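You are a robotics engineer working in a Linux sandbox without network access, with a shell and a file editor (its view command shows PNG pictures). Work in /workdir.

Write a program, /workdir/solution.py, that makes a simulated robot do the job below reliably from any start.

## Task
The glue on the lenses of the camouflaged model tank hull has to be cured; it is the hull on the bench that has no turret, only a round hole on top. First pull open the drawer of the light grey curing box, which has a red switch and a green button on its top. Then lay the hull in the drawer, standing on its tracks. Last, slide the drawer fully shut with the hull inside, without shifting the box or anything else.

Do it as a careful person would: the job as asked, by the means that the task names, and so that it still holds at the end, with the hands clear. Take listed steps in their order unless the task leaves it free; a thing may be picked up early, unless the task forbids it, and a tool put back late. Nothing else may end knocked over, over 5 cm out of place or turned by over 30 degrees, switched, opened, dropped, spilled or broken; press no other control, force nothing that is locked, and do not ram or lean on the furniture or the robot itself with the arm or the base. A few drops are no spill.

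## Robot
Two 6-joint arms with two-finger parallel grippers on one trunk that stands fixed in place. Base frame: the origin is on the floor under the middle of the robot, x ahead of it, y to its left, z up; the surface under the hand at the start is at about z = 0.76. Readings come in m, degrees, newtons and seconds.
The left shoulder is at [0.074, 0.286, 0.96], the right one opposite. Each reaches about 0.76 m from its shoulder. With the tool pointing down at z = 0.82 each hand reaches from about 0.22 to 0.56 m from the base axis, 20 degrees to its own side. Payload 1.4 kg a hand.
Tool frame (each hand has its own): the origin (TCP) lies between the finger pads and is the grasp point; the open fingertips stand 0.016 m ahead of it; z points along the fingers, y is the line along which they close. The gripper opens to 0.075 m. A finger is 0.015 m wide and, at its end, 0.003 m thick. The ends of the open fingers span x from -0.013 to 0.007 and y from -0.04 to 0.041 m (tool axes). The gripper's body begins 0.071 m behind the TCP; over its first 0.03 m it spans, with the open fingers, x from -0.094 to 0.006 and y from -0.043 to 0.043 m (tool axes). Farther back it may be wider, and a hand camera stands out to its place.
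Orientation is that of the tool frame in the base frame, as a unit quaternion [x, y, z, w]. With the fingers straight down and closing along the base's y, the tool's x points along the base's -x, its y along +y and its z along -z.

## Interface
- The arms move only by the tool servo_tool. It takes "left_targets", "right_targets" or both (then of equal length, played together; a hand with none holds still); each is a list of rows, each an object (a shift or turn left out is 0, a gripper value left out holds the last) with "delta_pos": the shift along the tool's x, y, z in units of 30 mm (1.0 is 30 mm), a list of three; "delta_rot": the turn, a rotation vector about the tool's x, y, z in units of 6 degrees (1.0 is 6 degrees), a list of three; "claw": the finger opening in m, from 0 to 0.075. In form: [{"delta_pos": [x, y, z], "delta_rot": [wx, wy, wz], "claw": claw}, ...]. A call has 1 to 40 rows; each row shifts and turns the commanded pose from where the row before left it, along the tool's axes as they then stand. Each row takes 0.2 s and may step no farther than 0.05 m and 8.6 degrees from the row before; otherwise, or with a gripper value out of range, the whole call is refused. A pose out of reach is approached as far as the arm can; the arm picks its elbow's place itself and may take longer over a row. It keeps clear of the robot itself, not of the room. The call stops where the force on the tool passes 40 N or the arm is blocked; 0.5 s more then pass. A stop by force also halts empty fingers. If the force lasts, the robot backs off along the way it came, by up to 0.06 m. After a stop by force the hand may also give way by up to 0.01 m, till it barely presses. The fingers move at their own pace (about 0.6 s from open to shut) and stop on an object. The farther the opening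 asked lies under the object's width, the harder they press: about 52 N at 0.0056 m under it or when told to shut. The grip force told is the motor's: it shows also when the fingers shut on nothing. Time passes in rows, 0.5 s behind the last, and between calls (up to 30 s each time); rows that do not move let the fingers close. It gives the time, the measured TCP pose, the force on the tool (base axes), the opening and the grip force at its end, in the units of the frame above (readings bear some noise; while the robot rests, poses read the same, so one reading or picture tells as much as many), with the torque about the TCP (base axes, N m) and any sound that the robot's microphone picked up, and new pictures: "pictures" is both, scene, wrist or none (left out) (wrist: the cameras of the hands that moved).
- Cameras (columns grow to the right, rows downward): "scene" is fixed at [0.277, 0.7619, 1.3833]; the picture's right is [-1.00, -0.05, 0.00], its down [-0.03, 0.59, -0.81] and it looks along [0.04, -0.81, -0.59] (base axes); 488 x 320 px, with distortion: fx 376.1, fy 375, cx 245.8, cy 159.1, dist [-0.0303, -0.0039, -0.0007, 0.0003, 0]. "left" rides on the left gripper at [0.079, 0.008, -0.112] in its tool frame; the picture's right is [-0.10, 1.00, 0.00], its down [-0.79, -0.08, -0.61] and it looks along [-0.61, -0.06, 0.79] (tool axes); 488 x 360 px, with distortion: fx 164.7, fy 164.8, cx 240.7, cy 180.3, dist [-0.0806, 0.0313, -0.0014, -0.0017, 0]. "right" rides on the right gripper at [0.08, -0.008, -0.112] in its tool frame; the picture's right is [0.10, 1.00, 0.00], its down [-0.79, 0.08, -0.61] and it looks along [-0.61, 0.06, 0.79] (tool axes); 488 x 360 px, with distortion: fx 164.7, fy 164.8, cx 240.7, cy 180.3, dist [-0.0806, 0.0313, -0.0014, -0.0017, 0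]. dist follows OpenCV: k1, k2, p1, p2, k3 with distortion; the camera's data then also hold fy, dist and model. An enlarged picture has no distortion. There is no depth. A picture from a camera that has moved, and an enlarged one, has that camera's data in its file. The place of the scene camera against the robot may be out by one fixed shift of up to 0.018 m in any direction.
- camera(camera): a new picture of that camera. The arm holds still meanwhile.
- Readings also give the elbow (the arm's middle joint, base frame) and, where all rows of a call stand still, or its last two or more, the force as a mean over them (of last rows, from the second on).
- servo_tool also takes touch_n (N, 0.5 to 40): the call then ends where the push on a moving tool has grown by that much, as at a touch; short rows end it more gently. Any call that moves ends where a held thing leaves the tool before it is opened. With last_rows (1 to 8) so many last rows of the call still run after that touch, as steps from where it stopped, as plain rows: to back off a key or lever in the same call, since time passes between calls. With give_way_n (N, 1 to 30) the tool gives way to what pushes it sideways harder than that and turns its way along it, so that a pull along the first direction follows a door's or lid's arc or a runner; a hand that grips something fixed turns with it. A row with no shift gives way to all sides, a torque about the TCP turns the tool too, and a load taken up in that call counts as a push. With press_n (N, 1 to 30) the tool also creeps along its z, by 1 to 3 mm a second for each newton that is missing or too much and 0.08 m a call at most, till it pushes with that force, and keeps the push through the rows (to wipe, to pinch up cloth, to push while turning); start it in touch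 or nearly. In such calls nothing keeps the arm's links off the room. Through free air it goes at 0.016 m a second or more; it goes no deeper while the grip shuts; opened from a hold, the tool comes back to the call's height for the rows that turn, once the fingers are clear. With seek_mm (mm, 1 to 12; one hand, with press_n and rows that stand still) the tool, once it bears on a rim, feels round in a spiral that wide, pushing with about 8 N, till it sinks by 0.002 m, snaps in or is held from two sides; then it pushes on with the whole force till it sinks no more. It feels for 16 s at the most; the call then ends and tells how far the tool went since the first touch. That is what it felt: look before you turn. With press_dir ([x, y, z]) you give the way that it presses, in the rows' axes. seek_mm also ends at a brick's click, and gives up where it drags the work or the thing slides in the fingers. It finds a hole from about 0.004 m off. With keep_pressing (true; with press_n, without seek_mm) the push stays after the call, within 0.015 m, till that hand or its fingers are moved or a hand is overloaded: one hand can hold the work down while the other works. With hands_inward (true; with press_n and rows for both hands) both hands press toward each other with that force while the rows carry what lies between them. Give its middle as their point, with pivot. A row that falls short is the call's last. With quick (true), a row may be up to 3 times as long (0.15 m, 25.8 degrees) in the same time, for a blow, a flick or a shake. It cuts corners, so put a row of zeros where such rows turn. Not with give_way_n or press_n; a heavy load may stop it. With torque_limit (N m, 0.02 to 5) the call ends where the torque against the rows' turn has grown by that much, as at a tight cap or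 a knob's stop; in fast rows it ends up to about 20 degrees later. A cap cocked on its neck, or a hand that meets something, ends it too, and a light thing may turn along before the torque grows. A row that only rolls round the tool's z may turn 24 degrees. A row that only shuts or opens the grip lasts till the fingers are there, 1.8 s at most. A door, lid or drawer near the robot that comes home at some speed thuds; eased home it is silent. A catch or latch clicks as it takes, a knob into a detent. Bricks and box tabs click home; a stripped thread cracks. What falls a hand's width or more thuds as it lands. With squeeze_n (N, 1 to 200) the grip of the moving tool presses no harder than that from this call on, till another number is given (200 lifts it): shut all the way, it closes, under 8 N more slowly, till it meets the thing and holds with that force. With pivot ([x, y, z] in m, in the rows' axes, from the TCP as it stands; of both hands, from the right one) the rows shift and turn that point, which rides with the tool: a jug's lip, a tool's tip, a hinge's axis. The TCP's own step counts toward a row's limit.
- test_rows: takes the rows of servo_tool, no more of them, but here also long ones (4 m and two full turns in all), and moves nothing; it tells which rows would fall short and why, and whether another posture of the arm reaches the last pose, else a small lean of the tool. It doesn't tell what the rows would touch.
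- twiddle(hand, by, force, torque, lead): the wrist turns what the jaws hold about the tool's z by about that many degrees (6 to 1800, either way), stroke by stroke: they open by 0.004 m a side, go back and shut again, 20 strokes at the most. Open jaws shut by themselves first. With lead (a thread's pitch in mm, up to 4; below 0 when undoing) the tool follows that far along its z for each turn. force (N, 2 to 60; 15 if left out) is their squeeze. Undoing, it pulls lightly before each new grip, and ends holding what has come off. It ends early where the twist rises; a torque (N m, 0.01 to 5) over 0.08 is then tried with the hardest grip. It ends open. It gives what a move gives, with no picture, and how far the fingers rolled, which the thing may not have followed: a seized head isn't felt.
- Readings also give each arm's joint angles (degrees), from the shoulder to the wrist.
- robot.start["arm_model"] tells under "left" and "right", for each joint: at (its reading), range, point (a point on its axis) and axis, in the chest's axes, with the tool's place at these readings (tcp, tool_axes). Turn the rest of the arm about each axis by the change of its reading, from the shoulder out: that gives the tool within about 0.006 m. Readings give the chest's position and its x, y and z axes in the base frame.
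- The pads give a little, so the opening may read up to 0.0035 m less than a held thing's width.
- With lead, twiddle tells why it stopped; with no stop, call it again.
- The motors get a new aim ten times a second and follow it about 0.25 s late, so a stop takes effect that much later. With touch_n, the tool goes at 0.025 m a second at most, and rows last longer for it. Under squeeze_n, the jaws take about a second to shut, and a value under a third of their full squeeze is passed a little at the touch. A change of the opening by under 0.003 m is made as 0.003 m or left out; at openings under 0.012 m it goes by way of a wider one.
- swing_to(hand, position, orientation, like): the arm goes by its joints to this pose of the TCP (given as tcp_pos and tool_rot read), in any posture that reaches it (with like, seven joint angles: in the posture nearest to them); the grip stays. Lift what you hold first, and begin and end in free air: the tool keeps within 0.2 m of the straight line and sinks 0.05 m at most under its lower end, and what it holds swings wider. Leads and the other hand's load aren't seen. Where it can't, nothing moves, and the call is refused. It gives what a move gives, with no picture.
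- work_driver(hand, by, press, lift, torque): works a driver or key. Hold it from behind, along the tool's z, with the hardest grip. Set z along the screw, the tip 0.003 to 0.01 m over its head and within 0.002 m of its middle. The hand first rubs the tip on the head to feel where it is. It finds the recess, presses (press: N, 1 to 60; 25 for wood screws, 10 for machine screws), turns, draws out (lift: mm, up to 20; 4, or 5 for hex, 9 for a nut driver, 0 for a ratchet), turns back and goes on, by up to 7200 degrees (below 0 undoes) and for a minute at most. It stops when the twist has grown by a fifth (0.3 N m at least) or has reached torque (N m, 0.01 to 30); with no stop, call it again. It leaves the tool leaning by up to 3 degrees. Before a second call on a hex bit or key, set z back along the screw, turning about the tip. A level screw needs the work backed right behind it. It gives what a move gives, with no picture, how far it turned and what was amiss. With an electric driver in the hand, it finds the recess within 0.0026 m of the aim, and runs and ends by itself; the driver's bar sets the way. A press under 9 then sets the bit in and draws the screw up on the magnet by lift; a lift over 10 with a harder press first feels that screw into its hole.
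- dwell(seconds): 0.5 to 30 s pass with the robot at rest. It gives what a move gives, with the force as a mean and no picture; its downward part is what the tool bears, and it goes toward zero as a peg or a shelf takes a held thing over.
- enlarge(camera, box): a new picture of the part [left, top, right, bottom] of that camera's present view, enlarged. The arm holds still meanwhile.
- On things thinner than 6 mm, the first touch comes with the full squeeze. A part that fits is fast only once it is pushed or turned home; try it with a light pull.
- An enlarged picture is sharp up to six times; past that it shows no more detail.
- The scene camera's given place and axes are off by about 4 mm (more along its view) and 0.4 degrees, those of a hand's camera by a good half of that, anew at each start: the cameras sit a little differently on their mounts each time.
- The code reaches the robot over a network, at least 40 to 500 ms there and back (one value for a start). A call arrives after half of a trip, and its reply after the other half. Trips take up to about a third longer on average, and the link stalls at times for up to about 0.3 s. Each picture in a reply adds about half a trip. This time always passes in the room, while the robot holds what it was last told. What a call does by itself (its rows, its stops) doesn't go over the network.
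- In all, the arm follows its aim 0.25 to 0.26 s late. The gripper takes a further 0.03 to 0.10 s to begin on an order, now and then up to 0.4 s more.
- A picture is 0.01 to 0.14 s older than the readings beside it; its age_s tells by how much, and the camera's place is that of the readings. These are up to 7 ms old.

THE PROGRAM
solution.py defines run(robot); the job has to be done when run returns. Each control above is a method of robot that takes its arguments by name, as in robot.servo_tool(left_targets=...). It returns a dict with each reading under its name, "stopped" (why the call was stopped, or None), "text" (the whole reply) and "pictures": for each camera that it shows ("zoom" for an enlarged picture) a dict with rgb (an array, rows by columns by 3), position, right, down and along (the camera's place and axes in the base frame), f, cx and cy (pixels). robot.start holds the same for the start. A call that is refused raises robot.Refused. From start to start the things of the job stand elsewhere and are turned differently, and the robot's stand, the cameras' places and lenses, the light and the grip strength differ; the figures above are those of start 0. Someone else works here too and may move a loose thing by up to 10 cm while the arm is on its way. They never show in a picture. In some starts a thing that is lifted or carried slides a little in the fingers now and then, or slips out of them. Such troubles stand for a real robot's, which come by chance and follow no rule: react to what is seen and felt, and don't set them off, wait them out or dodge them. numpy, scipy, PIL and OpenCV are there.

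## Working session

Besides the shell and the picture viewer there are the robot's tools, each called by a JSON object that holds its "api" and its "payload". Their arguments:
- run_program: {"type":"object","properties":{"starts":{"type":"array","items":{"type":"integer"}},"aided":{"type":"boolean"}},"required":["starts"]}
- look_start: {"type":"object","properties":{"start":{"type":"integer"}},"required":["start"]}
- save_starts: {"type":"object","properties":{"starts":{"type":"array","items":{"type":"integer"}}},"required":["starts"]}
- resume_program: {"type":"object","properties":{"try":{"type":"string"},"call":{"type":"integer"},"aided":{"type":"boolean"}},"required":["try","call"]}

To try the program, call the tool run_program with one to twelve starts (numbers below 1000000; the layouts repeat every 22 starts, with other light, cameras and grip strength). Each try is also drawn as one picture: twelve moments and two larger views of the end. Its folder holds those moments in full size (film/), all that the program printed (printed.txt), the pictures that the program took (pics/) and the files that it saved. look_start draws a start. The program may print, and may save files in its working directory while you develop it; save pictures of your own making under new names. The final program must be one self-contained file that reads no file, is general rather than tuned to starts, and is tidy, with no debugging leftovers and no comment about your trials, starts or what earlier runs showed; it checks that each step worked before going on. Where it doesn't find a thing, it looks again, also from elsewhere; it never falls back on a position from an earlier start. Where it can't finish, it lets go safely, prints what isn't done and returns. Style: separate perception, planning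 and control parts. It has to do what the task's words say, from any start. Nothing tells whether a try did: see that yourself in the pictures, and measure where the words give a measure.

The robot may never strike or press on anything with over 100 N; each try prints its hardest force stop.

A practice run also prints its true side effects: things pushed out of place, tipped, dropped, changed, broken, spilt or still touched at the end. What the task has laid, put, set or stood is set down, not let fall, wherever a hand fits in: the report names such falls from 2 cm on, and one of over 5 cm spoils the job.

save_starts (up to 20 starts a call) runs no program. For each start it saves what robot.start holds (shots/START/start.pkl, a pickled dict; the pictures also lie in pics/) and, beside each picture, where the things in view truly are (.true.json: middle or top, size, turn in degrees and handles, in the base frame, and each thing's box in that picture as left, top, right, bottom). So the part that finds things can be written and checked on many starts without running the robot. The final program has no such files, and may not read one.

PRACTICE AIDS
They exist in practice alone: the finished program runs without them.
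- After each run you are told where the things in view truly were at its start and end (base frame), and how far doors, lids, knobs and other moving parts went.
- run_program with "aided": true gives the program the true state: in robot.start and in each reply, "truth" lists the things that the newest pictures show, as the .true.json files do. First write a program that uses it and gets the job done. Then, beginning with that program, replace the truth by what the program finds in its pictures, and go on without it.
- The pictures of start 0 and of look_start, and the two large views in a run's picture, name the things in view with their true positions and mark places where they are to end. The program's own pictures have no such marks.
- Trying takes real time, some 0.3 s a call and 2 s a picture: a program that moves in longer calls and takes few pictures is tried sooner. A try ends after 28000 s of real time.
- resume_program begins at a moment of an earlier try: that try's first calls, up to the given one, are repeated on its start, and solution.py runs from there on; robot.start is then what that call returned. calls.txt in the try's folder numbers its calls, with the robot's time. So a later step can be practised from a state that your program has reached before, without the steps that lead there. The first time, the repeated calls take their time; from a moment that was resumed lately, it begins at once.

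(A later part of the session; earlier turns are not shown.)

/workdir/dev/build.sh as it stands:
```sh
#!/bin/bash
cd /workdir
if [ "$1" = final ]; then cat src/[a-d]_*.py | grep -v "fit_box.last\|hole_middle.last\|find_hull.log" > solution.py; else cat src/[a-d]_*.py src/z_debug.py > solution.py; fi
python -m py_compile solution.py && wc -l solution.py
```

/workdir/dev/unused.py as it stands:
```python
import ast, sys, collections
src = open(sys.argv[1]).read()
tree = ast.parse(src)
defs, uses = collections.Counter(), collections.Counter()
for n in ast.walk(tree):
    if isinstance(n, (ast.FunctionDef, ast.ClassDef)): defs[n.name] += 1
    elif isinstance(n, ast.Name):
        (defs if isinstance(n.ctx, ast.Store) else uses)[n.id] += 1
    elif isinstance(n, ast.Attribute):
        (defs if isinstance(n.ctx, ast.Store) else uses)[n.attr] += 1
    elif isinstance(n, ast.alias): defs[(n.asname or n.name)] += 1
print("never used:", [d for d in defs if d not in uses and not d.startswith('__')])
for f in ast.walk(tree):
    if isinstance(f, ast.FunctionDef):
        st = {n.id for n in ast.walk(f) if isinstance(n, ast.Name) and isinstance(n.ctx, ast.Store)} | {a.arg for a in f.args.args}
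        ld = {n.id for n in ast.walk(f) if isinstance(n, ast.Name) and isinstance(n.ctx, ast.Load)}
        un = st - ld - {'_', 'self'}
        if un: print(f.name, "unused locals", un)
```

{"api": "run_program", "payload": {"starts": [1016,1029,1007]}}

```text
start 1016: the program ran to its end; ended at 202 s after 143 calls; force stops 0; side effects: none; picture: runs/028_start1016/film.png
truly, at the start (base frame, m): curing box drawer middle [0.649, -0.28, 0.782], slid to 0.0 (shut 0.0, open 0.15); model tank hull middle [0.405, 0.294, 0.771], turned 174.0 degrees; black tweezers leaf middle [0.372, 0.02, 0.764], turned to -0.0 degrees (shut 0.0, open 2.0); black tweezers middle [0.377, 0.028, 0.764], turned 82.0 degrees; taped glue stand middle [0.477, 0.111, 0.779], turned -97.0 degrees; holographic foil sheet middle [0.495, 0.009, 0.76], its own corners [[0.432, 0.035, 0.76], [0.449, -0.042, 0.765], [0.558, -0.018, 0.76], [0.541, 0.06, 0.76]], 100% lying open; used foil sheet middle [0.51, -0.062, 0.76], its own corners [[0.459, -0.043, 0.76], [0.473, -0.101, 0.76], [0.56, -0.081, 0.76], [0.547, -0.022, 0.76]], 100% lying open; small parts tin middle [0.53, 0.084, 0.769], turned -90.0 degrees; curing box cord middle [0.517, -0.474, 0.775]; curing box power switch middle [0.645, -0.215, 0.866], turned to 8.0 degrees (shut 8.0, open -8.0); curing box start button middle [0.645, -0.34, 0.867], slid to -0.0 (shut 0.0, open 0.004); foil snippet middle [0.565, 0.138, 0.76], its own corners [[0.555, 0.142, 0.76], [0.557, 0.13, 0.76], [0.575, 0.134, 0.76], [0.573, 0.146, 0.76]], 100% lying open; foil snippet middle [0.566, 0.158, 0.76], its own corners [[0.558, 0.167, 0.76], [0.556, 0.151, 0.76], [0.574, 0.149, 0.76], [0.576, 0.165, 0.76]], 100% lying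 open; foil offcut middle [0.608, 0.151, 0.76], its own corners [[0.58, 0.191, 0.76], [0.589, 0.107, 0.76], [0.633, 0.111, 0.76], [0.635, 0.197, 0.76]], 100% lying open; curing box middle [0.7, -0.28, 0.812], turned -90.0 degrees; outlet box switch middle [0.4, -0.645, 0.801], turned to -8.0 degrees (shut 8.0, open -8.0)
truly, at the end (base frame, m): curing box drawer middle [0.649, -0.28, 0.782], slid to 0.0 (shut 0.0, open 0.15); model tank hull middle [0.672, -0.283, 0.783], turned 1.0 degrees; curing box cord middle [0.517, -0.474, 0.775]; curing box start button middle [0.645, -0.34, 0.867], slid to -0.0 (shut 0.0, open 0.004); taped glue stand middle [0.477, 0.111, 0.779], turned -97.0 degrees; curing box power switch middle [0.645, -0.215, 0.866], turned to 8.0 degrees (shut 8.0, open -8.0); outlet box switch middle [0.4, -0.645, 0.801], turned to -8.0 degrees (shut 8.0, open -8.0); model road wheel middle [0.366, -0.068, 0.762], turned 50.0 degrees; model road wheel middle [0.38, -0.066, 0.762], turned 22.0 degrees; curing box plug middle [0.485, -0.645, 0.812], turned 180.0 degrees; foil snippet middle [0.566, 0.158, 0.76], its own corners [[0.558, 0.167, 0.76], [0.556, 0.151, 0.76], [0.574, 0.149, 0.76], [0.576, 0.165, 0.76]], 100% lying open; fume fan cord middle [0.615, -0.507, 0.779]; dusting brush middle [0.612, 0.495, 0.765], turned -86.0 degrees; foil snippet middle [0.565, 0.138, 0.76], its own corners [[0.555, 0.142, 0.76], [0.557, 0.13, 0.76], [0.575, 0.134, 0.76], [0.573, 0.146, 0.76]], 100% lying open; clear backing film middle [0.438, -0.046, 0.76], its own corners [[0.421, -0.024, 0.76], [0.434, -0.073, 0.76], [0.455, -0.067, 0.76], [0.442, -0.019, 0.76]], 100% lying open; small parts tin middle [0.53, 0.084, 0.769], turned -90.0 degrees
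truly, parts that move: curing box drawer slides from 0 (shut) to 150 (open) mm: 0 at the start, 0 to 145.2 on the way, 0 at the end; black tweezers leaf turns from 0 (shut) to 2 (open) degrees: -0 at the start, -0 to -0 on the way, -0 at the end; curing box power switch turns from 8 (shut) to -8 (open) degrees: 8 at the start, 8 to 8 on the way, 8 at the end; curing box start button slides from 0 (shut) to 4 (open) mm: -0 at the start, -0 to -0 on the way, -0 at the end; outlet box switch turns from 8 (shut) to -8 (open) degrees: -8 at the start, -8 to -8 on the way, -8 at the end; fume fan switch turns from 8 (shut) to -8 (open) degrees: 8 at the start, 8 to 8 on the way, 8 at the end; fan rotor turns from 0 (shut) to 360 (open) degrees: 0 at the start, 0 to 0 on the way, 0 at the end; top bench pedestal drawer slides from 0 (shut) to 455 (open) mm: 0 at the start, 0 to 0 on the way, 0 at the end
Moving the hull: the hull slipped (hook).
Done: the hull stands in the shut drawer.

start 1029: the program ran to its end; ended at 205 s after 149 calls; force stops 0; side effects: none; picture: runs/028_start1029/film.png
truly, at the start (base frame, m): curing box drawer middle [0.649, -0.28, 0.782], slid to 0.0 (shut 0.0, open 0.15); model tank hull middle [0.46, 0.332, 0.771], turned 19.0 degrees; black tweezers leaf middle [0.372, 0.02, 0.764], turned to -0.0 degrees (shut 0.0, open 2.0); black tweezers middle [0.377, 0.028, 0.764], turned 82.0 degrees; taped glue stand middle [0.477, 0.111, 0.779], turned -97.0 degrees; holographic foil sheet middle [0.495, 0.009, 0.76], its own corners [[0.432, 0.035, 0.76], [0.449, -0.042, 0.765], [0.558, -0.018, 0.76], [0.541, 0.06, 0.76]], 100% lying open; small parts tin middle [0.53, 0.084, 0.769], turned -90.0 degrees; curing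 box cord middle [0.517, -0.474, 0.775]; curing box start button middle [0.645, -0.34, 0.867], slid to -0.0 (shut 0.0, open 0.004); used foil sheet middle [0.51, -0.062, 0.76], its own corners [[0.459, -0.043, 0.76], [0.473, -0.101, 0.76], [0.56, -0.081, 0.76], [0.547, -0.022, 0.76]], 100% lying open; curing box middle [0.7, -0.28, 0.812], turned -90.0 degrees; foil offcut middle [0.608, 0.151, 0.76], its own corners [[0.58, 0.191, 0.76], [0.589, 0.107, 0.76], [0.633, 0.111, 0.76], [0.635, 0.197, 0.76]], 100% lying open; fume fan cord middle [0.615, -0.507, 0.779]; outlet box switch middle [0.4, -0.645, 0.801], turned to -8.0 degrees (shut 8.0, open -8.0); curing box plug middle [0.485, -0.645, 0.812], turned 180.0 degrees
truly, at the end (base frame, m): curing box drawer middle [0.649, -0.28, 0.782], slid to 0.0 (shut 0.0, open 0.15); model tank hull middle [0.669, -0.277, 0.783], turned 1.0 degrees; nearly empty bag of model parts middle [0.475, 0.504, 0.765]; curing box cord middle [0.517, -0.474, 0.775]; curing box start button middle [0.645, -0.34, 0.867], slid to -0.0 (shut 0.0, open 0.004); glue needle middle [0.479, 0.109, 0.795], turned -90.0 degrees; taped glue stand middle [0.477, 0.111, 0.779], turned -97.0 degrees; show case hood middle [0.47, 0.62, 0.794], turned -93.0 degrees; outlet box switch middle [0.4, -0.645, 0.801], turned to -8.0 degrees (shut 8.0, open -8.0); model stowage box middle [0.555, 0.18, 0.761], turned 20.0 degrees; model road wheel middle [0.366, -0.068, 0.762], turned 50.0 degrees; model road wheel middle [0.38, -0.066, 0.762], turned 22.0 degrees; rolled tape scrap middle [0.512, 0.116, 0.762], turned 7.0 degrees; curing box plug middle [0.485, -0.645, 0.812], turned 180.0 degrees; model road wheel middle [0.526, 0.122, 0.762], turned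 -69.0 degrees; show case middle [0.47, 0.62, 0.766], turned -93.0 degrees
truly, parts that move: curing box drawer slides from 0 (shut) to 150 (open) mm: 0 at the start, 0 to 144.5 on the way, 0 at the end; black tweezers leaf turns from 0 (shut) to 2 (open) degrees: -0 at the start, -0 to -0 on the way, -0 at the end; curing box start button slides from 0 (shut) to 4 (open) mm: -0 at the start, -0 to -0 on the way, -0 at the end; outlet box switch turns from 8 (shut) to -8 (open) degrees: -8 at the start, -8 to -8 on the way, -8 at the end; curing box power switch turns from 8 (shut) to -8 (open) degrees: 8 at the start, 8 to 8 on the way, 8 at the end; fume fan switch turns from 8 (shut) to -8 (open) degrees: 8 at the start, 8 to 8 on the way, 8 at the end; fan rotor turns from 0 (shut) to 360 (open) degrees: 0 at the start, 0 to 0 on the way, 0 at the end; top bench pedestal drawer slides from 0 (shut) to 455 (open) mm: 0 at the start, 0 to 0 on the way, 0 at the end
Moving the hull: the hull slipped (hook).
Done: the hull stands in the shut drawer.

start 1007: the program ran to its end; ended at 267 s after 187 calls; force stops 0; side effects: none; picture: runs/028_start1007/film.png
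truly, at the start (base frame, m): curing box drawer middle [0.649, -0.28, 0.782], slid to 0.0 (shut 0.0, open 0.15); model tank hull middle [0.46, 0.332, 0.771], turned 19.0 degrees; black tweezers leaf middle [0.372, 0.021, 0.764], turned to -0.0 degrees (shut 0.0, open 2.0); black tweezers middle [0.377, 0.028, 0.764], turned 82.0 degrees; taped glue stand middle [0.477, 0.111, 0.779], turned -97.0 degrees; holographic foil sheet middle [0.495, 0.009, 0.76], its own corners [[0.432, 0.036, 0.76], [0.449, -0.042, 0.765], [0.558, -0.018, 0.76], [0.541, 0.06, 0.76]], 100% lying open; small parts tin middle [0.53, 0.084, 0.769], turned -90.0 degrees; used foil sheet middle [0.51, -0.062, 0.76], its own corners [[0.459, -0.043, 0.76], [0.473, -0.101, 0.76], [0.56, -0.081, 0.76], [0.547, -0.022, 0.76]], 100% lying open; foil snippet middle [0.566, 0.158, 0.76], its own corners [[0.558, 0.167, 0.76], [0.556, 0.151, 0.76], [0.574, 0.149, 0.76], [0.576, 0.165, 0.76]], 100% lying open; foil offcut middle [0.608, 0.152, 0.76], its own corners [[0.58, 0.191, 0.76], [0.589, 0.107, 0.76], [0.633, 0.111, 0.76], [0.635, 0.197, 0.76]], 100% lying open; curing box cord middle [0.517, -0.473, 0.775]; curing box power switch middle [0.645, -0.215, 0.866], turned to 8.0 degrees (shut 8.0, open -8.0); curing box start button middle [0.645, -0.34, 0.867], slid to -0.0 (shut 0.0, open 0.004); magnifying glass middle [0.71, 0.125, 0.769], turned -78.0 degrees; outlet box switch middle [0.4, -0.645, 0.801], turned to -8.0 degrees (shut 8.0, open -8.0); curing box middle [0.7, -0.28, 0.812], turned -90.0 degrees
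truly, at the end (base frame, m): curing box drawer middle [0.649, -0.28, 0.782], slid to 0.0 (shut 0.0, open 0.15); model tank hull middle [0.67, -0.271, 0.783], turned 1.0 degrees; curing box cord middle [0.517, -0.473, 0.775]; nearly empty bag of model parts middle [0.475, 0.504, 0.765]; curing box start button middle [0.645, -0.34, 0.867], slid to -0.0 (shut 0.0, open 0.004); taped glue stand middle [0.477, 0.111, 0.779], turned -97.0 degrees; outlet box switch middle [0.4, -0.645, 0.801], turned to -8.0 degrees (shut 8.0, open -8.0); curing box power switch middle [0.645, -0.215, 0.866], turned to 8.0 degrees (shut 8.0, open -8.0); show case hood middle [0.47, 0.62, 0.794], turned -93.0 degrees; model road wheel middle [0.366, -0.068, 0.762], turned 50.0 degrees; model road wheel middle [0.38, -0.066, 0.762], turned 22.0 degrees; curing box plug middle [0.485, -0.645, 0.812], turned 180.0 degrees; rolled tape scrap middle [0.512, 0.116, 0.762], turned 7.0 degrees; model road wheel middle [0.526, 0.123, 0.762], turned -69.0 degrees; show case middle [0.47, 0.62, 0.766], turned -93.0 degrees; fume fan cord middle [0.615, -0.507, 0.779]
truly, parts that move: curing box drawer slides from 0 (shut) to 150 (open) mm: 0 at the start, 0 to 144.2 on the way, 0 at the end; black tweezers leaf turns from 0 (shut) to 2 (open) degrees: -0 at the start, -0 to -0 on the way, -0 at the end; curing box power switch turns from 8 (shut) to -8 (open) degrees: 8 at the start, 8 to 8 on the way, 8 at the end; curing box start button slides from 0 (shut) to 4 (open) mm: -0 at the start, -0 to -0 on the way, -0 at the end; outlet box switch turns from 8 (shut) to -8 (open) degrees: -8 at the start, -8 to -8 on the way, -8 at the end; fume fan switch turns from 8 (shut) to -8 (open) degrees: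 8 at the start, 8 to 8 on the way, 8 at the end; fan rotor turns from 0 (shut) to 360 (open) degrees: 0 at the start, 0 to 0 on the way, 0 at the end; top bench pedestal drawer slides from 0 (shut) to 455 (open) mm: 0 at the start, 0 to 0 on the way, 0 at the end
Moving the hull: the hull slipped (hook).
Moving the hull: the left hand stopped: stopped in row 9 (left hand): the held thing left the tool; the commanded pose is now the measured one.
Done: the hull stands in the shut drawer.
```

```bash
cd /workdir && for s in 1007 1016 1029; do echo == $s; grep -h "HOOK\|barest\|left the tool" runs/028_start$s/log.txt | cut -c1-140; done; cp -r src bak/src_028; dev/build.sh final; python dev/unused.py solution.py; awk 'length>100{print FNR}' solution.py; grep -n -i "hook\|debug\|_log\|\.last\|open(" solution.py; python -m pyflakes solution.py 2>&1 | head; python -m pycodestyle --max-line-length=100 solution.py 2>&1 | head
```

```text
== 1007
    barest_route [[450, 335, -69], [577, 165, -15], [577, 59, -25], [427, -89, -109]] lift [45. 75. 75. 75.]
HOOK at [-129.3  431.9   98.1] -16.42424323012483
    barest_route [[602, 128, -24], [523, -14, -34], [523, -40, -36], [413, -131, -109]] lift [75. 75. 45. 45.]
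 121.3 l [527.  -14.1 863.4] err [ 4.4  0.3 10.5] att [-34.   27.5   0.3] F [-2.2  1.3  0.3] gap 5.0 carry<_carry<stage<load_hull stopped in
    barest_route [[523, -18, -30], [460, -69, -98], [460, -78, -98], [420, -110, -109]] lift [45. 45. 45. 45.]
== 1016
    barest_route [[401, 293, 84], [458, -33, -95], [458, -76, -98], [408, -142, -112]] lift [75. 75. 45. 45.]
HOOK at [-259.2  436.    88. ] -4.371062050320438
    barest_route [[414, 135, -7], [454, -23, -94], [454, -110, -101], [404, -153, -112]] lift [75. 75. 45. 45.]
== 1029
    barest_route [[454, 338, -72], [585, 167, -14], [585, 60, -25], [425, -89, -109]] lift [45. 75. 75. 75.]
HOOK at [-116.9  371.1   95.3] -21.19617450115685
    barest_route [[582, 69, -44], [554, 22, -29], [554, -6, -32], [414, -120, -109]] lift [75. 75. 75. 45.]
1347 solution.py
never used: ['run', '_']
1142:    def drawer_is_open(self):
1152:        while not self.drawer_is_open():
python3.13: No module named pyflakes
python3.13: No module named pycodestyle
```

```bash
cd /workdir && grep -n -B3 -A4 "^# Perception\|^# Planning\|^# Control" solution.py | cut -c1-80; grep -n "#" solution.py | grep -v -- "-----" | cut -c1-130; tail -20 solution.py; md5sum solution.py
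```

```text
107-
108-
109-# --------------------------------------------------------------------------
110:# Perception
111-# --------------------------------------------------------------------------
112-
113-class View:
114-    """One picture with its camera; for a hand's camera, set right by that h
--
514-
515-
516-# --------------------------------------------------------------------------
517:# Planning
518-# --------------------------------------------------------------------------
519-
520-ROW_SHIFT, ROW_TURN = 0.03, 6.0     # the units of a row, in metres and degr
521-DOWNWARD = np.diag([-1.0, 1.0, -1.0])
--
830-    return routes[best], np.where(np.convolve(crowded_legs, [1, 1]), HIGH_LI
831-
832-# --------------------------------------------------------------------------
833:# Control
834-# --------------------------------------------------------------------------
835-
836-class Interrupted(Exception):
837-    """A step went amiss; it may be tried again."""
14:# Shapes of the things, in metres
20:# The box's frame: origin on the bench under its middle, x toward its back, z up.
37:# The corners of a finger's outer side, in the tool's frame but with y counted from its pad.
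110:# Perception
252:# How far out a guess at the box may be: shift (3), the hand's tilt (2), turn, the drawer's travel.
376:        # The open box's dark mouth looks much like a shut panel, so one farther out counts first.
517:# Planning
520:ROW_SHIFT, ROW_TURN = 0.03, 6.0     # the units of a row, in metres and degrees
523:CLEAR_SIGHT = 12        # degrees from the fingers' axis to the middle of the unobstructed picture
525:LOW_LIFT = 0.045        # clears the tray's rails; a hull that slips from so low seldom turns over
526:HIGH_LIFT = 0.075       # clears the small things on the bench
527:STAGING_TILTS = (26, 13, 0)     # a tilt stretches the left arm's reach toward the drawer
528:TAKING_HEADING = 75     # from the box's heading: the middle of the right wrist's easy range
529:GRASP_OFFSETS = (0, -0.016, 0.016, -0.028, 0.028, -0.038, 0.038)    # along the hull
531:HANDLE_LEAN = -12       # keeps the gripper off the box's front
705:    hover: float        # raised by this much, the fingertips clear the hull
833:# Control
856:        self.load = np.zeros(3)     # the held hull's middle from the TCP, in the hand's level axes
1010:        self.spots = None       # for each tilt, where the left hand can set the hull down
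1011:        self.room = None        # the bench on its way there
1013:    # Making way, and finding things
1098:    # The drawer
1119:        # Loosely caged, the bar can neither be twisted nor tip the box.
1147:            self.right.box = known      # it stems from a closer look
1196:    # The hull
1216:            hand.failed_grasps.append(grasp.style)      # till it has proved good
1304:        hand.wait()     # fingers that have lost their hold take a moment to shut
1342:    except Exception as trouble:    # whatever went wrong, the hands are to let go safely
        self.let_go()
        self.rest(self.left)
        self.rest(self.right)


def run(robot):
    job = Job(robot)
    steps = [("open the drawer", job.open_drawer), ("lay the hull in it", job.load_hull),
             ("shut the drawer", job.shut_drawer)]
    try:
        while steps:
            steps[0][1]()
            steps.pop(0)
        print("Done: the hull stands in the shut drawer.")
    except Exception as trouble:    # whatever went wrong, the hands are to let go safely
        print(f"Not done: {', '.join(name for name, _ in steps)} ({trouble}).")
    try:
        job.stand_clear()
    except (Interrupted, robot.Refused) as trouble:
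        print(f"The hands could not be drawn back ({trouble}).")
fbde2d3e0501ce88ee7dcfa5da389fbc  solution.py
```

{"api": "run_program", "payload": {"starts": [2000,2001,2002,2003,2004,2005,2006,2007,2008,2009,2010]}}

```text
start 2000: the program ran to its end; ended at 169 s after 123 calls; force stops 0; side effects: none; picture: runs/029_start2000/film.png
truly, at the start (base frame, m): curing box drawer middle [0.549, -0.18, 0.782], slid to 0.0 (shut 0.0, open 0.15); model tank hull middle [0.463, 0.381, 0.771], turned -128.0 degrees; clear backing film middle [0.338, 0.054, 0.76], its own corners [[0.321, 0.076, 0.76], [0.334, 0.027, 0.76], [0.355, 0.033, 0.76], [0.343, 0.081, 0.76]], 100% lying open; black tweezers middle [0.277, 0.128, 0.764], turned 82.0 degrees; black tweezers leaf middle [0.272, 0.12, 0.764], turned to -0.0 degrees (shut 0.0, open 2.0); model road wheel middle [0.28, 0.034, 0.762], turned 22.0 degrees; model road wheel middle [0.266, 0.032, 0.762], turned 50.0 degrees; holographic foil sheet middle [0.395, 0.109, 0.76], its own corners [[0.332, 0.135, 0.76], [0.349, 0.058, 0.765], [0.458, 0.082, 0.76], [0.441, 0.16, 0.76]], 100% lying open; used foil sheet middle [0.41, 0.038, 0.76], its own corners [[0.359, 0.057, 0.76], [0.373, -0.001, 0.76], [0.46, 0.019, 0.76], [0.447, 0.078, 0.76]], 100% lying open; curing box start button middle [0.545, -0.24, 0.867], slid to -0.0 (shut 0.0, open 0.004); taped glue stand middle [0.377, 0.211, 0.779], turned -97.0 degrees; small parts tin middle [0.43, 0.184, 0.769], turned -90.0 degrees; curing box power switch middle [0.545, -0.115, 0.866], turned to 8.0 degrees (shut 8.0, open -8.0); curing box cord middle [0.417, -0.374, 0.775]; foil snippet middle [0.465, 0.238, 0.76], its own corners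 [[0.455, 0.242, 0.76], [0.457, 0.23, 0.76], [0.475, 0.234, 0.76], [0.473, 0.246, 0.76]], 100% lying open; curing box middle [0.6, -0.18, 0.812], turned -90.0 degrees
truly, at the end (base frame, m): curing box drawer middle [0.549, -0.18, 0.782], slid to 0.0 (shut 0.0, open 0.15); model tank hull middle [0.571, -0.178, 0.783], turned -180.0 degrees; curing box cord middle [0.417, -0.374, 0.775]; glue needle middle [0.379, 0.209, 0.795], turned -90.0 degrees; curing box plug middle [0.385, -0.545, 0.812], turned 180.0 degrees; taped glue stand middle [0.377, 0.211, 0.779], turned -97.0 degrees; outlet box switch middle [0.3, -0.545, 0.801], turned to -8.0 degrees (shut 8.0, open -8.0); fume fan cord middle [0.515, -0.407, 0.779]; rolled tape scrap middle [0.412, 0.216, 0.762], turned 7.0 degrees; model road wheel middle [0.427, 0.222, 0.762], turned -69.0 degrees; foil snippet middle [0.466, 0.258, 0.76], its own corners [[0.458, 0.267, 0.76], [0.456, 0.251, 0.76], [0.474, 0.249, 0.76], [0.476, 0.265, 0.76]], 100% lying open; foil snippet middle [0.465, 0.238, 0.76], its own corners [[0.455, 0.242, 0.76], [0.457, 0.23, 0.76], [0.475, 0.234, 0.76], [0.473, 0.246, 0.76]], 100% lying open; small parts tin middle [0.43, 0.184, 0.769], turned -90.0 degrees; fume fan plug middle [0.49, -0.545, 0.812], turned 180.0 degrees; foil offcut middle [0.508, 0.251, 0.76], its own corners [[0.48, 0.291, 0.76], [0.489, 0.207, 0.76], [0.533, 0.211, 0.76], [0.535, 0.297, 0.76]], 100% lying open; black tweezers middle [0.277, 0.128, 0.764], turned 82.0 degrees
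truly, parts that move: curing box drawer slides from 0 (shut) to 150 (open) mm: 0 at the start, 0 to 146.1 on the way, 0 at the end; black tweezers leaf turns from 0 (shut) to 2 (open) degrees: -0 at the start, -0 to -0 on the way, -0 at the end; curing box start button slides from 0 (shut) to 4 (open) mm: -0 at the start, -0 to -0 on the way, -0 at the end; curing box power switch turns from 8 (shut) to -8 (open) degrees: 8 at the start, 8 to 8 on the way, 8 at the end; outlet box switch turns from 8 (shut) to -8 (open) degrees: -8 at the start, -8 to -8 on the way, -8 at the end; fume fan switch turns from 8 (shut) to -8 (open) degrees: 8 at the start, 8 to 8 on the way, 8 at the end
Done: the hull stands in the shut drawer.

start 2001: the program ran to its end; ended at 208 s after 120 calls; force stops 0; side effects: none; picture: runs/029_start2001/film.png
truly, at the start (base frame, m): curing box drawer middle [0.599, -0.23, 0.782], slid to 0.0 (shut 0.0, open 0.15); model tank hull middle [0.465, 0.363, 0.771], turned -113.0 degrees; black tweezers leaf middle [0.322, 0.07, 0.764], turned to -0.0 degrees (shut 0.0, open 2.0); black tweezers middle [0.327, 0.078, 0.764], turned 82.0 degrees; curing box plug middle [0.435, -0.595, 0.812], turned 180.0 degrees; taped glue stand middle [0.427, 0.161, 0.779], turned -97.0 degrees; holographic foil sheet middle [0.445, 0.059, 0.76], its own corners [[0.382, 0.085, 0.76], [0.399, 0.008, 0.765], [0.508, 0.032, 0.76], [0.491, 0.11, 0.76]], 100% lying open; curing box cord middle [0.467, -0.424, 0.775]; used foil sheet middle [0.46, -0.012, 0.76], its own corners [[0.409, 0.007, 0.76], [0.423, -0.051, 0.76], [0.51, -0.031, 0.76], [0.497, 0.028, 0.76]], 100% lying open; small parts tin middle [0.48, 0.134, 0.769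], turned -90.0 degrees; fume fan plug middle [0.54, -0.595, 0.812], turned 180.0 degrees; foil snippet middle [0.516, 0.208, 0.76], its own corners [[0.508, 0.217, 0.76], [0.506, 0.201, 0.76], [0.524, 0.199, 0.76], [0.526, 0.215, 0.76]], 100% lying open; fume fan cord middle [0.565, -0.457, 0.779]; foil offcut middle [0.558, 0.201, 0.76], its own corners [[0.53, 0.241, 0.76], [0.539, 0.157, 0.76], [0.583, 0.161, 0.76], [0.585, 0.247, 0.76]], 100% lying open; curing box start button middle [0.595, -0.29, 0.867], slid to -0.0 (shut 0.0, open 0.004); curing box power switch middle [0.595, -0.165, 0.866], turned to 8.0 degrees (shut 8.0, open -8.0)
truly, at the end (base frame, m): curing box drawer middle [0.599, -0.23, 0.782], slid to 0.0 (shut 0.0, open 0.15); model tank hull middle [0.625, -0.237, 0.783], turned 180.0 degrees; curing box cord middle [0.467, -0.424, 0.775]; glue needle middle [0.429, 0.159, 0.795], turned -90.0 degrees; curing box start button middle [0.595, -0.29, 0.867], slid to -0.0 (shut 0.0, open 0.004); taped glue stand middle [0.427, 0.161, 0.779], turned -97.0 degrees; outlet box switch middle [0.35, -0.595, 0.801], turned to -8.0 degrees (shut 8.0, open -8.0); curing box plug middle [0.435, -0.595, 0.812], turned 180.0 degrees; rolled tape scrap middle [0.462, 0.166, 0.762], turned 7.0 degrees; nearly empty bag of model parts middle [0.425, 0.554, 0.765]; model road wheel middle [0.476, 0.172, 0.762], turned -69.0 degrees; fume fan cord middle [0.565, -0.457, 0.779]; foil snippet middle [0.516, 0.208, 0.76], its own corners [[0.508, 0.217, 0.76], [0.506, 0.201, 0.76], [0.524, 0.199, 0.76], [0.526, 0.215, 0.76]], 100% lying open; foil snippet middle [0.515, 0.188, 0.76], its own corners [[0.505, 0.192, 0.76], [0.507, 0.18, 0.76], [0.525, 0.184,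 0.76], [0.523, 0.196, 0.76]], 100% lying open; curing box power switch middle [0.595, -0.165, 0.866], turned to 8.0 degrees (shut 8.0, open -8.0); small parts tin middle [0.48, 0.134, 0.769], turned -90.0 degrees
truly, parts that move: curing box drawer slides from 0 (shut) to 150 (open) mm: 0 at the start, 0 to 145.8 on the way, 0 at the end; black tweezers leaf turns from 0 (shut) to 2 (open) degrees: -0 at the start, -0 to -0 on the way, -0 at the end; curing box start button slides from 0 (shut) to 4 (open) mm: -0 at the start, -0 to -0 on the way, -0 at the end; curing box power switch turns from 8 (shut) to -8 (open) degrees: 8 at the start, 8 to 8 on the way, 8 at the end; fume fan switch turns from 8 (shut) to -8 (open) degrees: 8 at the start, 8 to 8 on the way, 8 at the end; fan rotor turns from 0 (shut) to 360 (open) degrees: 0 at the start, 0 to 0 on the way, 0 at the end; outlet box switch turns from 8 (shut) to -8 (open) degrees: -8 at the start, -8 to -8 on the way, -8 at the end
Done: the hull stands in the shut drawer.

start 2002: the program ran to its end; ended at 214 s after 125 calls; force stops 0; side effects: none; picture: runs/029_start2002/film.png
truly, at the start (base frame, m): curing box drawer middle [0.599, -0.23, 0.782], slid to 0.0 (shut 0.0, open 0.15); model tank hull middle [0.418, 0.301, 0.771], turned 103.0 degrees; black tweezers leaf middle [0.322, 0.07, 0.764], turned to -0.0 degrees (shut 0.0, open 2.0); black tweezers middle [0.327, 0.078, 0.764], turned 82.0 degrees; holographic foil sheet middle [0.445, 0.059, 0.76], its own corners [[0.382, 0.085, 0.76], [0.399, 0.008, 0.765], [0.508, 0.032, 0.76], [0.491, 0.11, 0.76]], 100% lying open; used foil sheet middle [0.46, -0.012, 0.76], its own corners [[0.409, 0.007, 0.76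], [0.423, -0.051, 0.76], [0.51, -0.031, 0.76], [0.497, 0.028, 0.76]], 100% lying open; taped glue stand middle [0.427, 0.161, 0.779], turned -97.0 degrees; small parts tin middle [0.48, 0.134, 0.769], turned -90.0 degrees; curing box start button middle [0.595, -0.29, 0.867], slid to -0.0 (shut 0.0, open 0.004); curing box power switch middle [0.595, -0.165, 0.866], turned to 8.0 degrees (shut 8.0, open -8.0); foil snippet middle [0.516, 0.208, 0.76], its own corners [[0.508, 0.217, 0.76], [0.506, 0.201, 0.76], [0.524, 0.199, 0.76], [0.526, 0.215, 0.76]], 100% lying open; curing box cord middle [0.467, -0.424, 0.775]; foil offcut middle [0.558, 0.201, 0.76], its own corners [[0.53, 0.241, 0.76], [0.539, 0.157, 0.76], [0.583, 0.161, 0.76], [0.585, 0.247, 0.76]], 100% lying open; curing box middle [0.65, -0.23, 0.812], turned -90.0 degrees; fume fan cord middle [0.565, -0.457, 0.779]; outlet box switch middle [0.35, -0.595, 0.801], turned to -8.0 degrees (shut 8.0, open -8.0)
truly, at the end (base frame, m): curing box drawer middle [0.599, -0.23, 0.782], slid to 0.0 (shut 0.0, open 0.15); model tank hull middle [0.62, -0.236, 0.783], turned 0.0 degrees; curing box cord middle [0.467, -0.424, 0.775]; curing box start button middle [0.595, -0.29, 0.867], slid to -0.0 (shut 0.0, open 0.004); taped glue stand middle [0.427, 0.161, 0.779], turned -97.0 degrees; model stowage box middle [0.505, 0.23, 0.761], turned 20.0 degrees; outlet box switch middle [0.35, -0.595, 0.801], turned to -8.0 degrees (shut 8.0, open -8.0); curing box plug middle [0.435, -0.595, 0.812], turned 180.0 degrees; rolled tape scrap middle [0.462, 0.166, 0.762], turned 7.0 degrees; model road wheel middle [0.476, 0.172, 0.762], turned -69.0 degrees; nearly empty bag of model parts middle [0.425, 0.554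, 0.765]; foil snippet middle [0.516, 0.208, 0.76], its own corners [[0.508, 0.217, 0.76], [0.506, 0.201, 0.76], [0.524, 0.199, 0.76], [0.526, 0.215, 0.76]], 100% lying open; fume fan cord middle [0.565, -0.457, 0.779]; foil snippet middle [0.515, 0.188, 0.76], its own corners [[0.505, 0.192, 0.76], [0.507, 0.18, 0.76], [0.525, 0.184, 0.76], [0.523, 0.196, 0.76]], 100% lying open; curing box power switch middle [0.595, -0.165, 0.866], turned to 8.0 degrees (shut 8.0, open -8.0); small parts tin middle [0.48, 0.134, 0.769], turned -90.0 degrees
truly, parts that move: curing box drawer slides from 0 (shut) to 150 (open) mm: 0 at the start, 0 to 145.1 on the way, 0 at the end; black tweezers leaf turns from 0 (shut) to 2 (open) degrees: -0 at the start, -0 to -0 on the way, -0 at the end; curing box start button slides from 0 (shut) to 4 (open) mm: -0 at the start, -0 to -0 on the way, -0 at the end; curing box power switch turns from 8 (shut) to -8 (open) degrees: 8 at the start, 8 to 8 on the way, 8 at the end; outlet box switch turns from 8 (shut) to -8 (open) degrees: -8 at the start, -8 to -8 on the way, -8 at the end; fume fan switch turns from 8 (shut) to -8 (open) degrees: 8 at the start, 8 to 8 on the way, 8 at the end; fan rotor turns from 0 (shut) to 360 (open) degrees: 0 at the start, 0 to 0 on the way, 0 at the end; top bench pedestal drawer slides from 0 (shut) to 455 (open) mm: 0 at the start, 0 to 0 on the way, 0 at the end
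Done: the hull stands in the shut drawer.

start 2003: the program ran to its end; ended at 188 s after 115 calls; force stops 0; side effects: none; picture: runs/029_start2003/film.png
truly, at the start (base frame, m): curing box drawer middle [0.549, -0.18, 0.782], slid to 0.0 (shut 0.0, open 0.15); model tank hull middle [0.432, 0.377, 0.771], turned 158.0 degrees; holographic foil sheet middle [0.395, 0.109, 0.76], its own corners [[0.332, 0.135, 0.76], [0.349, 0.058, 0.765], [0.458, 0.082, 0.76], [0.441, 0.16, 0.76]], 100% lying open; taped glue stand middle [0.377, 0.211, 0.779], turned -97.0 degrees; small parts tin middle [0.43, 0.184, 0.769], turned -90.0 degrees; rolled tape scrap middle [0.412, 0.216, 0.762], turned 7.0 degrees; black tweezers middle [0.277, 0.128, 0.764], turned 82.0 degrees; black tweezers leaf middle [0.272, 0.12, 0.764], turned to -0.0 degrees (shut 0.0, open 2.0); clear backing film middle [0.338, 0.054, 0.76], its own corners [[0.321, 0.076, 0.76], [0.334, 0.027, 0.76], [0.355, 0.033, 0.76], [0.343, 0.081, 0.76]], 100% lying open; used foil sheet middle [0.41, 0.038, 0.76], its own corners [[0.359, 0.057, 0.76], [0.373, -0.001, 0.76], [0.46, 0.019, 0.76], [0.447, 0.078, 0.76]], 100% lying open; foil snippet middle [0.465, 0.238, 0.76], its own corners [[0.455, 0.242, 0.76], [0.457, 0.23, 0.76], [0.475, 0.234, 0.76], [0.473, 0.246, 0.76]], 100% lying open; model road wheel middle [0.28, 0.034, 0.762], turned 22.0 degrees; foil snippet middle [0.466, 0.258, 0.76], its own corners [[0.458, 0.267, 0.76], [0.456, 0.251, 0.76], [0.474, 0.249, 0.76], [0.476, 0.265, 0.76]], 100% lying open; model road wheel middle [0.266, 0.032, 0.762], turned 50.0 degrees; foil offcut middle [0.508, 0.251, 0.76], its own corners [[0.48, 0.291, 0.76], [0.489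, 0.207, 0.76], [0.533, 0.211, 0.76], [0.535, 0.297, 0.76]], 100% lying open; lid middle [0.65, 0.1, 0.828], turned -100.0 degrees
truly, at the end (base frame, m): curing box drawer middle [0.549, -0.18, 0.782], slid to 0.0 (shut 0.0, open 0.15); model tank hull middle [0.569, -0.183, 0.783], turned 0.0 degrees; curing box cord middle [0.417, -0.374, 0.775]; taped glue stand middle [0.377, 0.211, 0.779], turned -97.0 degrees; curing box start button middle [0.545, -0.24, 0.867], slid to -0.0 (shut 0.0, open 0.004); curing box plug middle [0.385, -0.545, 0.812], turned 180.0 degrees; model stowage box middle [0.455, 0.28, 0.761], turned 20.0 degrees; outlet box switch middle [0.3, -0.545, 0.801], turned to -8.0 degrees (shut 8.0, open -8.0); fume fan cord middle [0.515, -0.407, 0.779]; foil snippet middle [0.466, 0.258, 0.76], its own corners [[0.458, 0.267, 0.76], [0.456, 0.251, 0.76], [0.474, 0.249, 0.76], [0.476, 0.265, 0.76]], 100% lying open; small parts tin middle [0.43, 0.184, 0.769], turned -90.0 degrees; fume fan plug middle [0.49, -0.545, 0.812], turned 180.0 degrees; foil offcut middle [0.508, 0.251, 0.76], its own corners [[0.48, 0.291, 0.76], [0.489, 0.207, 0.76], [0.533, 0.211, 0.76], [0.535, 0.297, 0.76]], 100% lying open; black tweezers middle [0.277, 0.128, 0.764], turned 82.0 degrees; black tweezers leaf middle [0.272, 0.12, 0.764], turned to -0.0 degrees (shut 0.0, open 2.0); fume fan switch middle [0.65, -0.43, 0.936], turned to 8.0 degrees (shut 8.0, open -8.0)
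truly, parts that move: curing box drawer slides from 0 (shut) to 150 (open) mm: 0 at the start, 0 to 144 on the way, 0 at the end; black tweezers leaf turns from 0 (shut) to 2 (open) degrees: -0 at the start, -0 to -0 on the way, -0 at the end; curing box power switch turns from 8 (shut) to -8 (open) degrees: 8 at the start, 8 to 8 on the way, 8 at the end; curing box start button slides from 0 (shut) to 4 (open) mm: -0 at the start, -0 to -0 on the way, -0 at the end; fume fan switch turns from 8 (shut) to -8 (open) degrees: 8 at the start, 8 to 8 on the way, 8 at the end; outlet box switch turns from 8 (shut) to -8 (open) degrees: -8 at the start, -8 to -8 on the way, -8 at the end
Done: the hull stands in the shut drawer.

start 2004: the program ran to its end; ended at 214 s after 162 calls; force stops 0; side effects: none; picture: runs/029_start2004/film.png
truly, at the start (base frame, m): curing box drawer middle [0.599, -0.23, 0.782], slid to 0.0 (shut 0.0, open 0.15); model tank hull middle [0.497, 0.327, 0.771], turned -34.0 degrees; black tweezers leaf middle [0.322, 0.07, 0.764], turned to -0.0 degrees (shut 0.0, open 2.0); black tweezers middle [0.327, 0.078, 0.764], turned 82.0 degrees; holographic foil sheet middle [0.445, 0.059, 0.76], its own corners [[0.382, 0.085, 0.76], [0.399, 0.008, 0.765], [0.508, 0.032, 0.76], [0.491, 0.11, 0.76]], 100% lying open; taped glue stand middle [0.427, 0.161, 0.779], turned -97.0 degrees; used foil sheet middle [0.46, -0.012, 0.76], its own corners [[0.409, 0.007, 0.76], [0.423, -0.051, 0.76], [0.51, -0.031, 0.76], [0.497, 0.028, 0.76]], 100% lying open; small parts tin middle [0.48, 0.134, 0.769], turned -90.0 degrees; curing box start button middle [0.595, -0.29, 0.867], slid to -0.0 (shut 0.0, open 0.004); curing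 box power switch middle [0.595, -0.165, 0.866], turned to 8.0 degrees (shut 8.0, open -8.0); curing box cord middle [0.467, -0.424, 0.775]; foil snippet middle [0.515, 0.188, 0.76], its own corners [[0.505, 0.192, 0.76], [0.507, 0.18, 0.76], [0.525, 0.184, 0.76], [0.523, 0.196, 0.76]], 100% lying open; foil snippet middle [0.516, 0.208, 0.76], its own corners [[0.508, 0.217, 0.76], [0.506, 0.201, 0.76], [0.524, 0.199, 0.76], [0.526, 0.215, 0.76]], 100% lying open; curing box middle [0.65, -0.23, 0.812], turned -90.0 degrees; foil offcut middle [0.558, 0.201, 0.76], its own corners [[0.53, 0.241, 0.76], [0.539, 0.157, 0.76], [0.583, 0.161, 0.76], [0.585, 0.247, 0.76]], 100% lying open; fume fan cord middle [0.565, -0.457, 0.779]
truly, at the end (base frame, m): curing box drawer middle [0.599, -0.23, 0.782], slid to 0.0 (shut 0.0, open 0.15); model tank hull middle [0.62, -0.225, 0.783], turned 180.0 degrees; curing box cord middle [0.467, -0.424, 0.775]; curing box start button middle [0.595, -0.29, 0.867], slid to -0.0 (shut 0.0, open 0.004); taped glue stand middle [0.427, 0.161, 0.779], turned -97.0 degrees; outlet box switch middle [0.35, -0.595, 0.801], turned to -8.0 degrees (shut 8.0, open -8.0); curing box plug middle [0.435, -0.595, 0.812], turned 180.0 degrees; nearly empty bag of model parts middle [0.425, 0.554, 0.765]; fume fan cord middle [0.565, -0.457, 0.779]; foil snippet middle [0.516, 0.208, 0.76], its own corners [[0.508, 0.217, 0.76], [0.506, 0.201, 0.76], [0.524, 0.199, 0.76], [0.526, 0.215, 0.76]], 100% lying open; foil snippet middle [0.515, 0.188, 0.76], its own corners [[0.505, 0.192, 0.76], [0.507, 0.18, 0.76], [0.525, 0.184, 0.76], [0.523, 0.196, 0.76]], 100% lying open; curing box power switch middle [0.595, -0.165, 0.866], turned to 8.0 degrees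 (shut 8.0, open -8.0); small parts tin middle [0.48, 0.134, 0.769], turned -90.0 degrees; foil offcut middle [0.558, 0.201, 0.76], its own corners [[0.53, 0.241, 0.76], [0.539, 0.157, 0.76], [0.583, 0.161, 0.76], [0.585, 0.247, 0.76]], 100% lying open; fume fan plug middle [0.54, -0.595, 0.812], turned 180.0 degrees; black tweezers leaf middle [0.322, 0.07, 0.764], turned to -0.0 degrees (shut 0.0, open 2.0)
truly, parts that move: curing box drawer slides from 0 (shut) to 150 (open) mm: 0 at the start, 0 to 146.8 on the way, 0 at the end; black tweezers leaf turns from 0 (shut) to 2 (open) degrees: -0 at the start, -0 to -0 on the way, -0 at the end; curing box start button slides from 0 (shut) to 4 (open) mm: -0 at the start, -0 to -0 on the way, -0 at the end; curing box power switch turns from 8 (shut) to -8 (open) degrees: 8 at the start, 8 to 8 on the way, 8 at the end; fume fan switch turns from 8 (shut) to -8 (open) degrees: 8 at the start, 8 to 8 on the way, 8 at the end; fan rotor turns from 0 (shut) to 360 (open) degrees: 0 at the start, 0 to 0 on the way, 0 at the end; outlet box switch turns from 8 (shut) to -8 (open) degrees: -8 at the start, -8 to -8 on the way, -8 at the end
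Moving the hull: the left hand stopped: stopped in row 4 (left hand): the held thing left the tool; the commanded pose is now the measured one.
Moving the hull: the hull is not where it was seen.
Done: the hull stands in the shut drawer.

start 2005: the program ran to its end; ended at 199 s after 118 calls; force stops 0; side effects: none; picture: runs/029_start2005/film.png
truly, at the start (base frame, m): curing box drawer middle [0.549, -0.18, 0.782], slid to 0.0 (shut 0.0, open 0.15); model tank hull middle [0.463, 0.355, 0.771], turned 2.0 degrees; black tweezers middle [0.277, 0.128, 0.764], turned 82.0 degrees; black tweezers leaf middle [0.272, 0.12, 0.764], turned to -0.0 degrees (shut 0.0, open 2.0); model road wheel middle [0.28, 0.034, 0.762], turned 22.0 degrees; model road wheel middle [0.266, 0.032, 0.762], turned 50.0 degrees; holographic foil sheet middle [0.395, 0.109, 0.76], its own corners [[0.332, 0.135, 0.76], [0.349, 0.058, 0.765], [0.458, 0.082, 0.76], [0.441, 0.16, 0.76]], 100% lying open; used foil sheet middle [0.41, 0.038, 0.76], its own corners [[0.359, 0.057, 0.76], [0.373, -0.001, 0.76], [0.46, 0.019, 0.76], [0.447, 0.078, 0.76]], 100% lying open; outlet box switch middle [0.3, -0.545, 0.801], turned to -8.0 degrees (shut 8.0, open -8.0); taped glue stand middle [0.377, 0.211, 0.779], turned -97.0 degrees; small parts tin middle [0.43, 0.184, 0.769], turned -90.0 degrees; curing box plug middle [0.385, -0.545, 0.812], turned 180.0 degrees; foil snippet middle [0.465, 0.238, 0.76], its own corners [[0.455, 0.242, 0.76], [0.457, 0.23, 0.76], [0.475, 0.234, 0.76], [0.473, 0.246, 0.76]], 100% lying open; foil snippet middle [0.466, 0.258, 0.76], its own corners [[0.458, 0.267, 0.76], [0.456, 0.251, 0.76], [0.474, 0.249, 0.76], [0.476,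 0.265, 0.76]], 100% lying open; curing box cord middle [0.417, -0.374, 0.775]; curing box power switch middle [0.545, -0.115, 0.866], turned to 8.0 degrees (shut 8.0, open -8.0)
truly, at the end (base frame, m): curing box drawer middle [0.549, -0.18, 0.782], slid to 0.0 (shut 0.0, open 0.15); model tank hull middle [0.571, -0.184, 0.783], turned -180.0 degrees; curing box cord middle [0.417, -0.374, 0.775]; taped glue stand middle [0.377, 0.211, 0.779], turned -97.0 degrees; curing box start button middle [0.545, -0.24, 0.867], slid to -0.0 (shut 0.0, open 0.004); curing box plug middle [0.385, -0.545, 0.812], turned 180.0 degrees; model stowage box middle [0.455, 0.28, 0.761], turned 20.0 degrees; outlet box switch middle [0.3, -0.545, 0.801], turned to -8.0 degrees (shut 8.0, open -8.0); fume fan cord middle [0.515, -0.407, 0.779]; foil snippet middle [0.466, 0.258, 0.76], its own corners [[0.458, 0.267, 0.76], [0.456, 0.251, 0.76], [0.474, 0.249, 0.76], [0.476, 0.265, 0.76]], 100% lying open; foil snippet middle [0.465, 0.238, 0.76], its own corners [[0.455, 0.242, 0.76], [0.457, 0.23, 0.76], [0.475, 0.234, 0.76], [0.473, 0.246, 0.76]], 100% lying open; small parts tin middle [0.43, 0.184, 0.769], turned -90.0 degrees; fume fan plug middle [0.49, -0.545, 0.812], turned 180.0 degrees; foil offcut middle [0.508, 0.251, 0.76], its own corners [[0.48, 0.291, 0.76], [0.489, 0.207, 0.76], [0.533, 0.211, 0.76], [0.535, 0.297, 0.76]], 100% lying open; black tweezers middle [0.277, 0.128, 0.764], turned 82.0 degrees; black tweezers leaf middle [0.272, 0.12, 0.764], turned to -0.0 degrees (shut 0.0, open 2.0)
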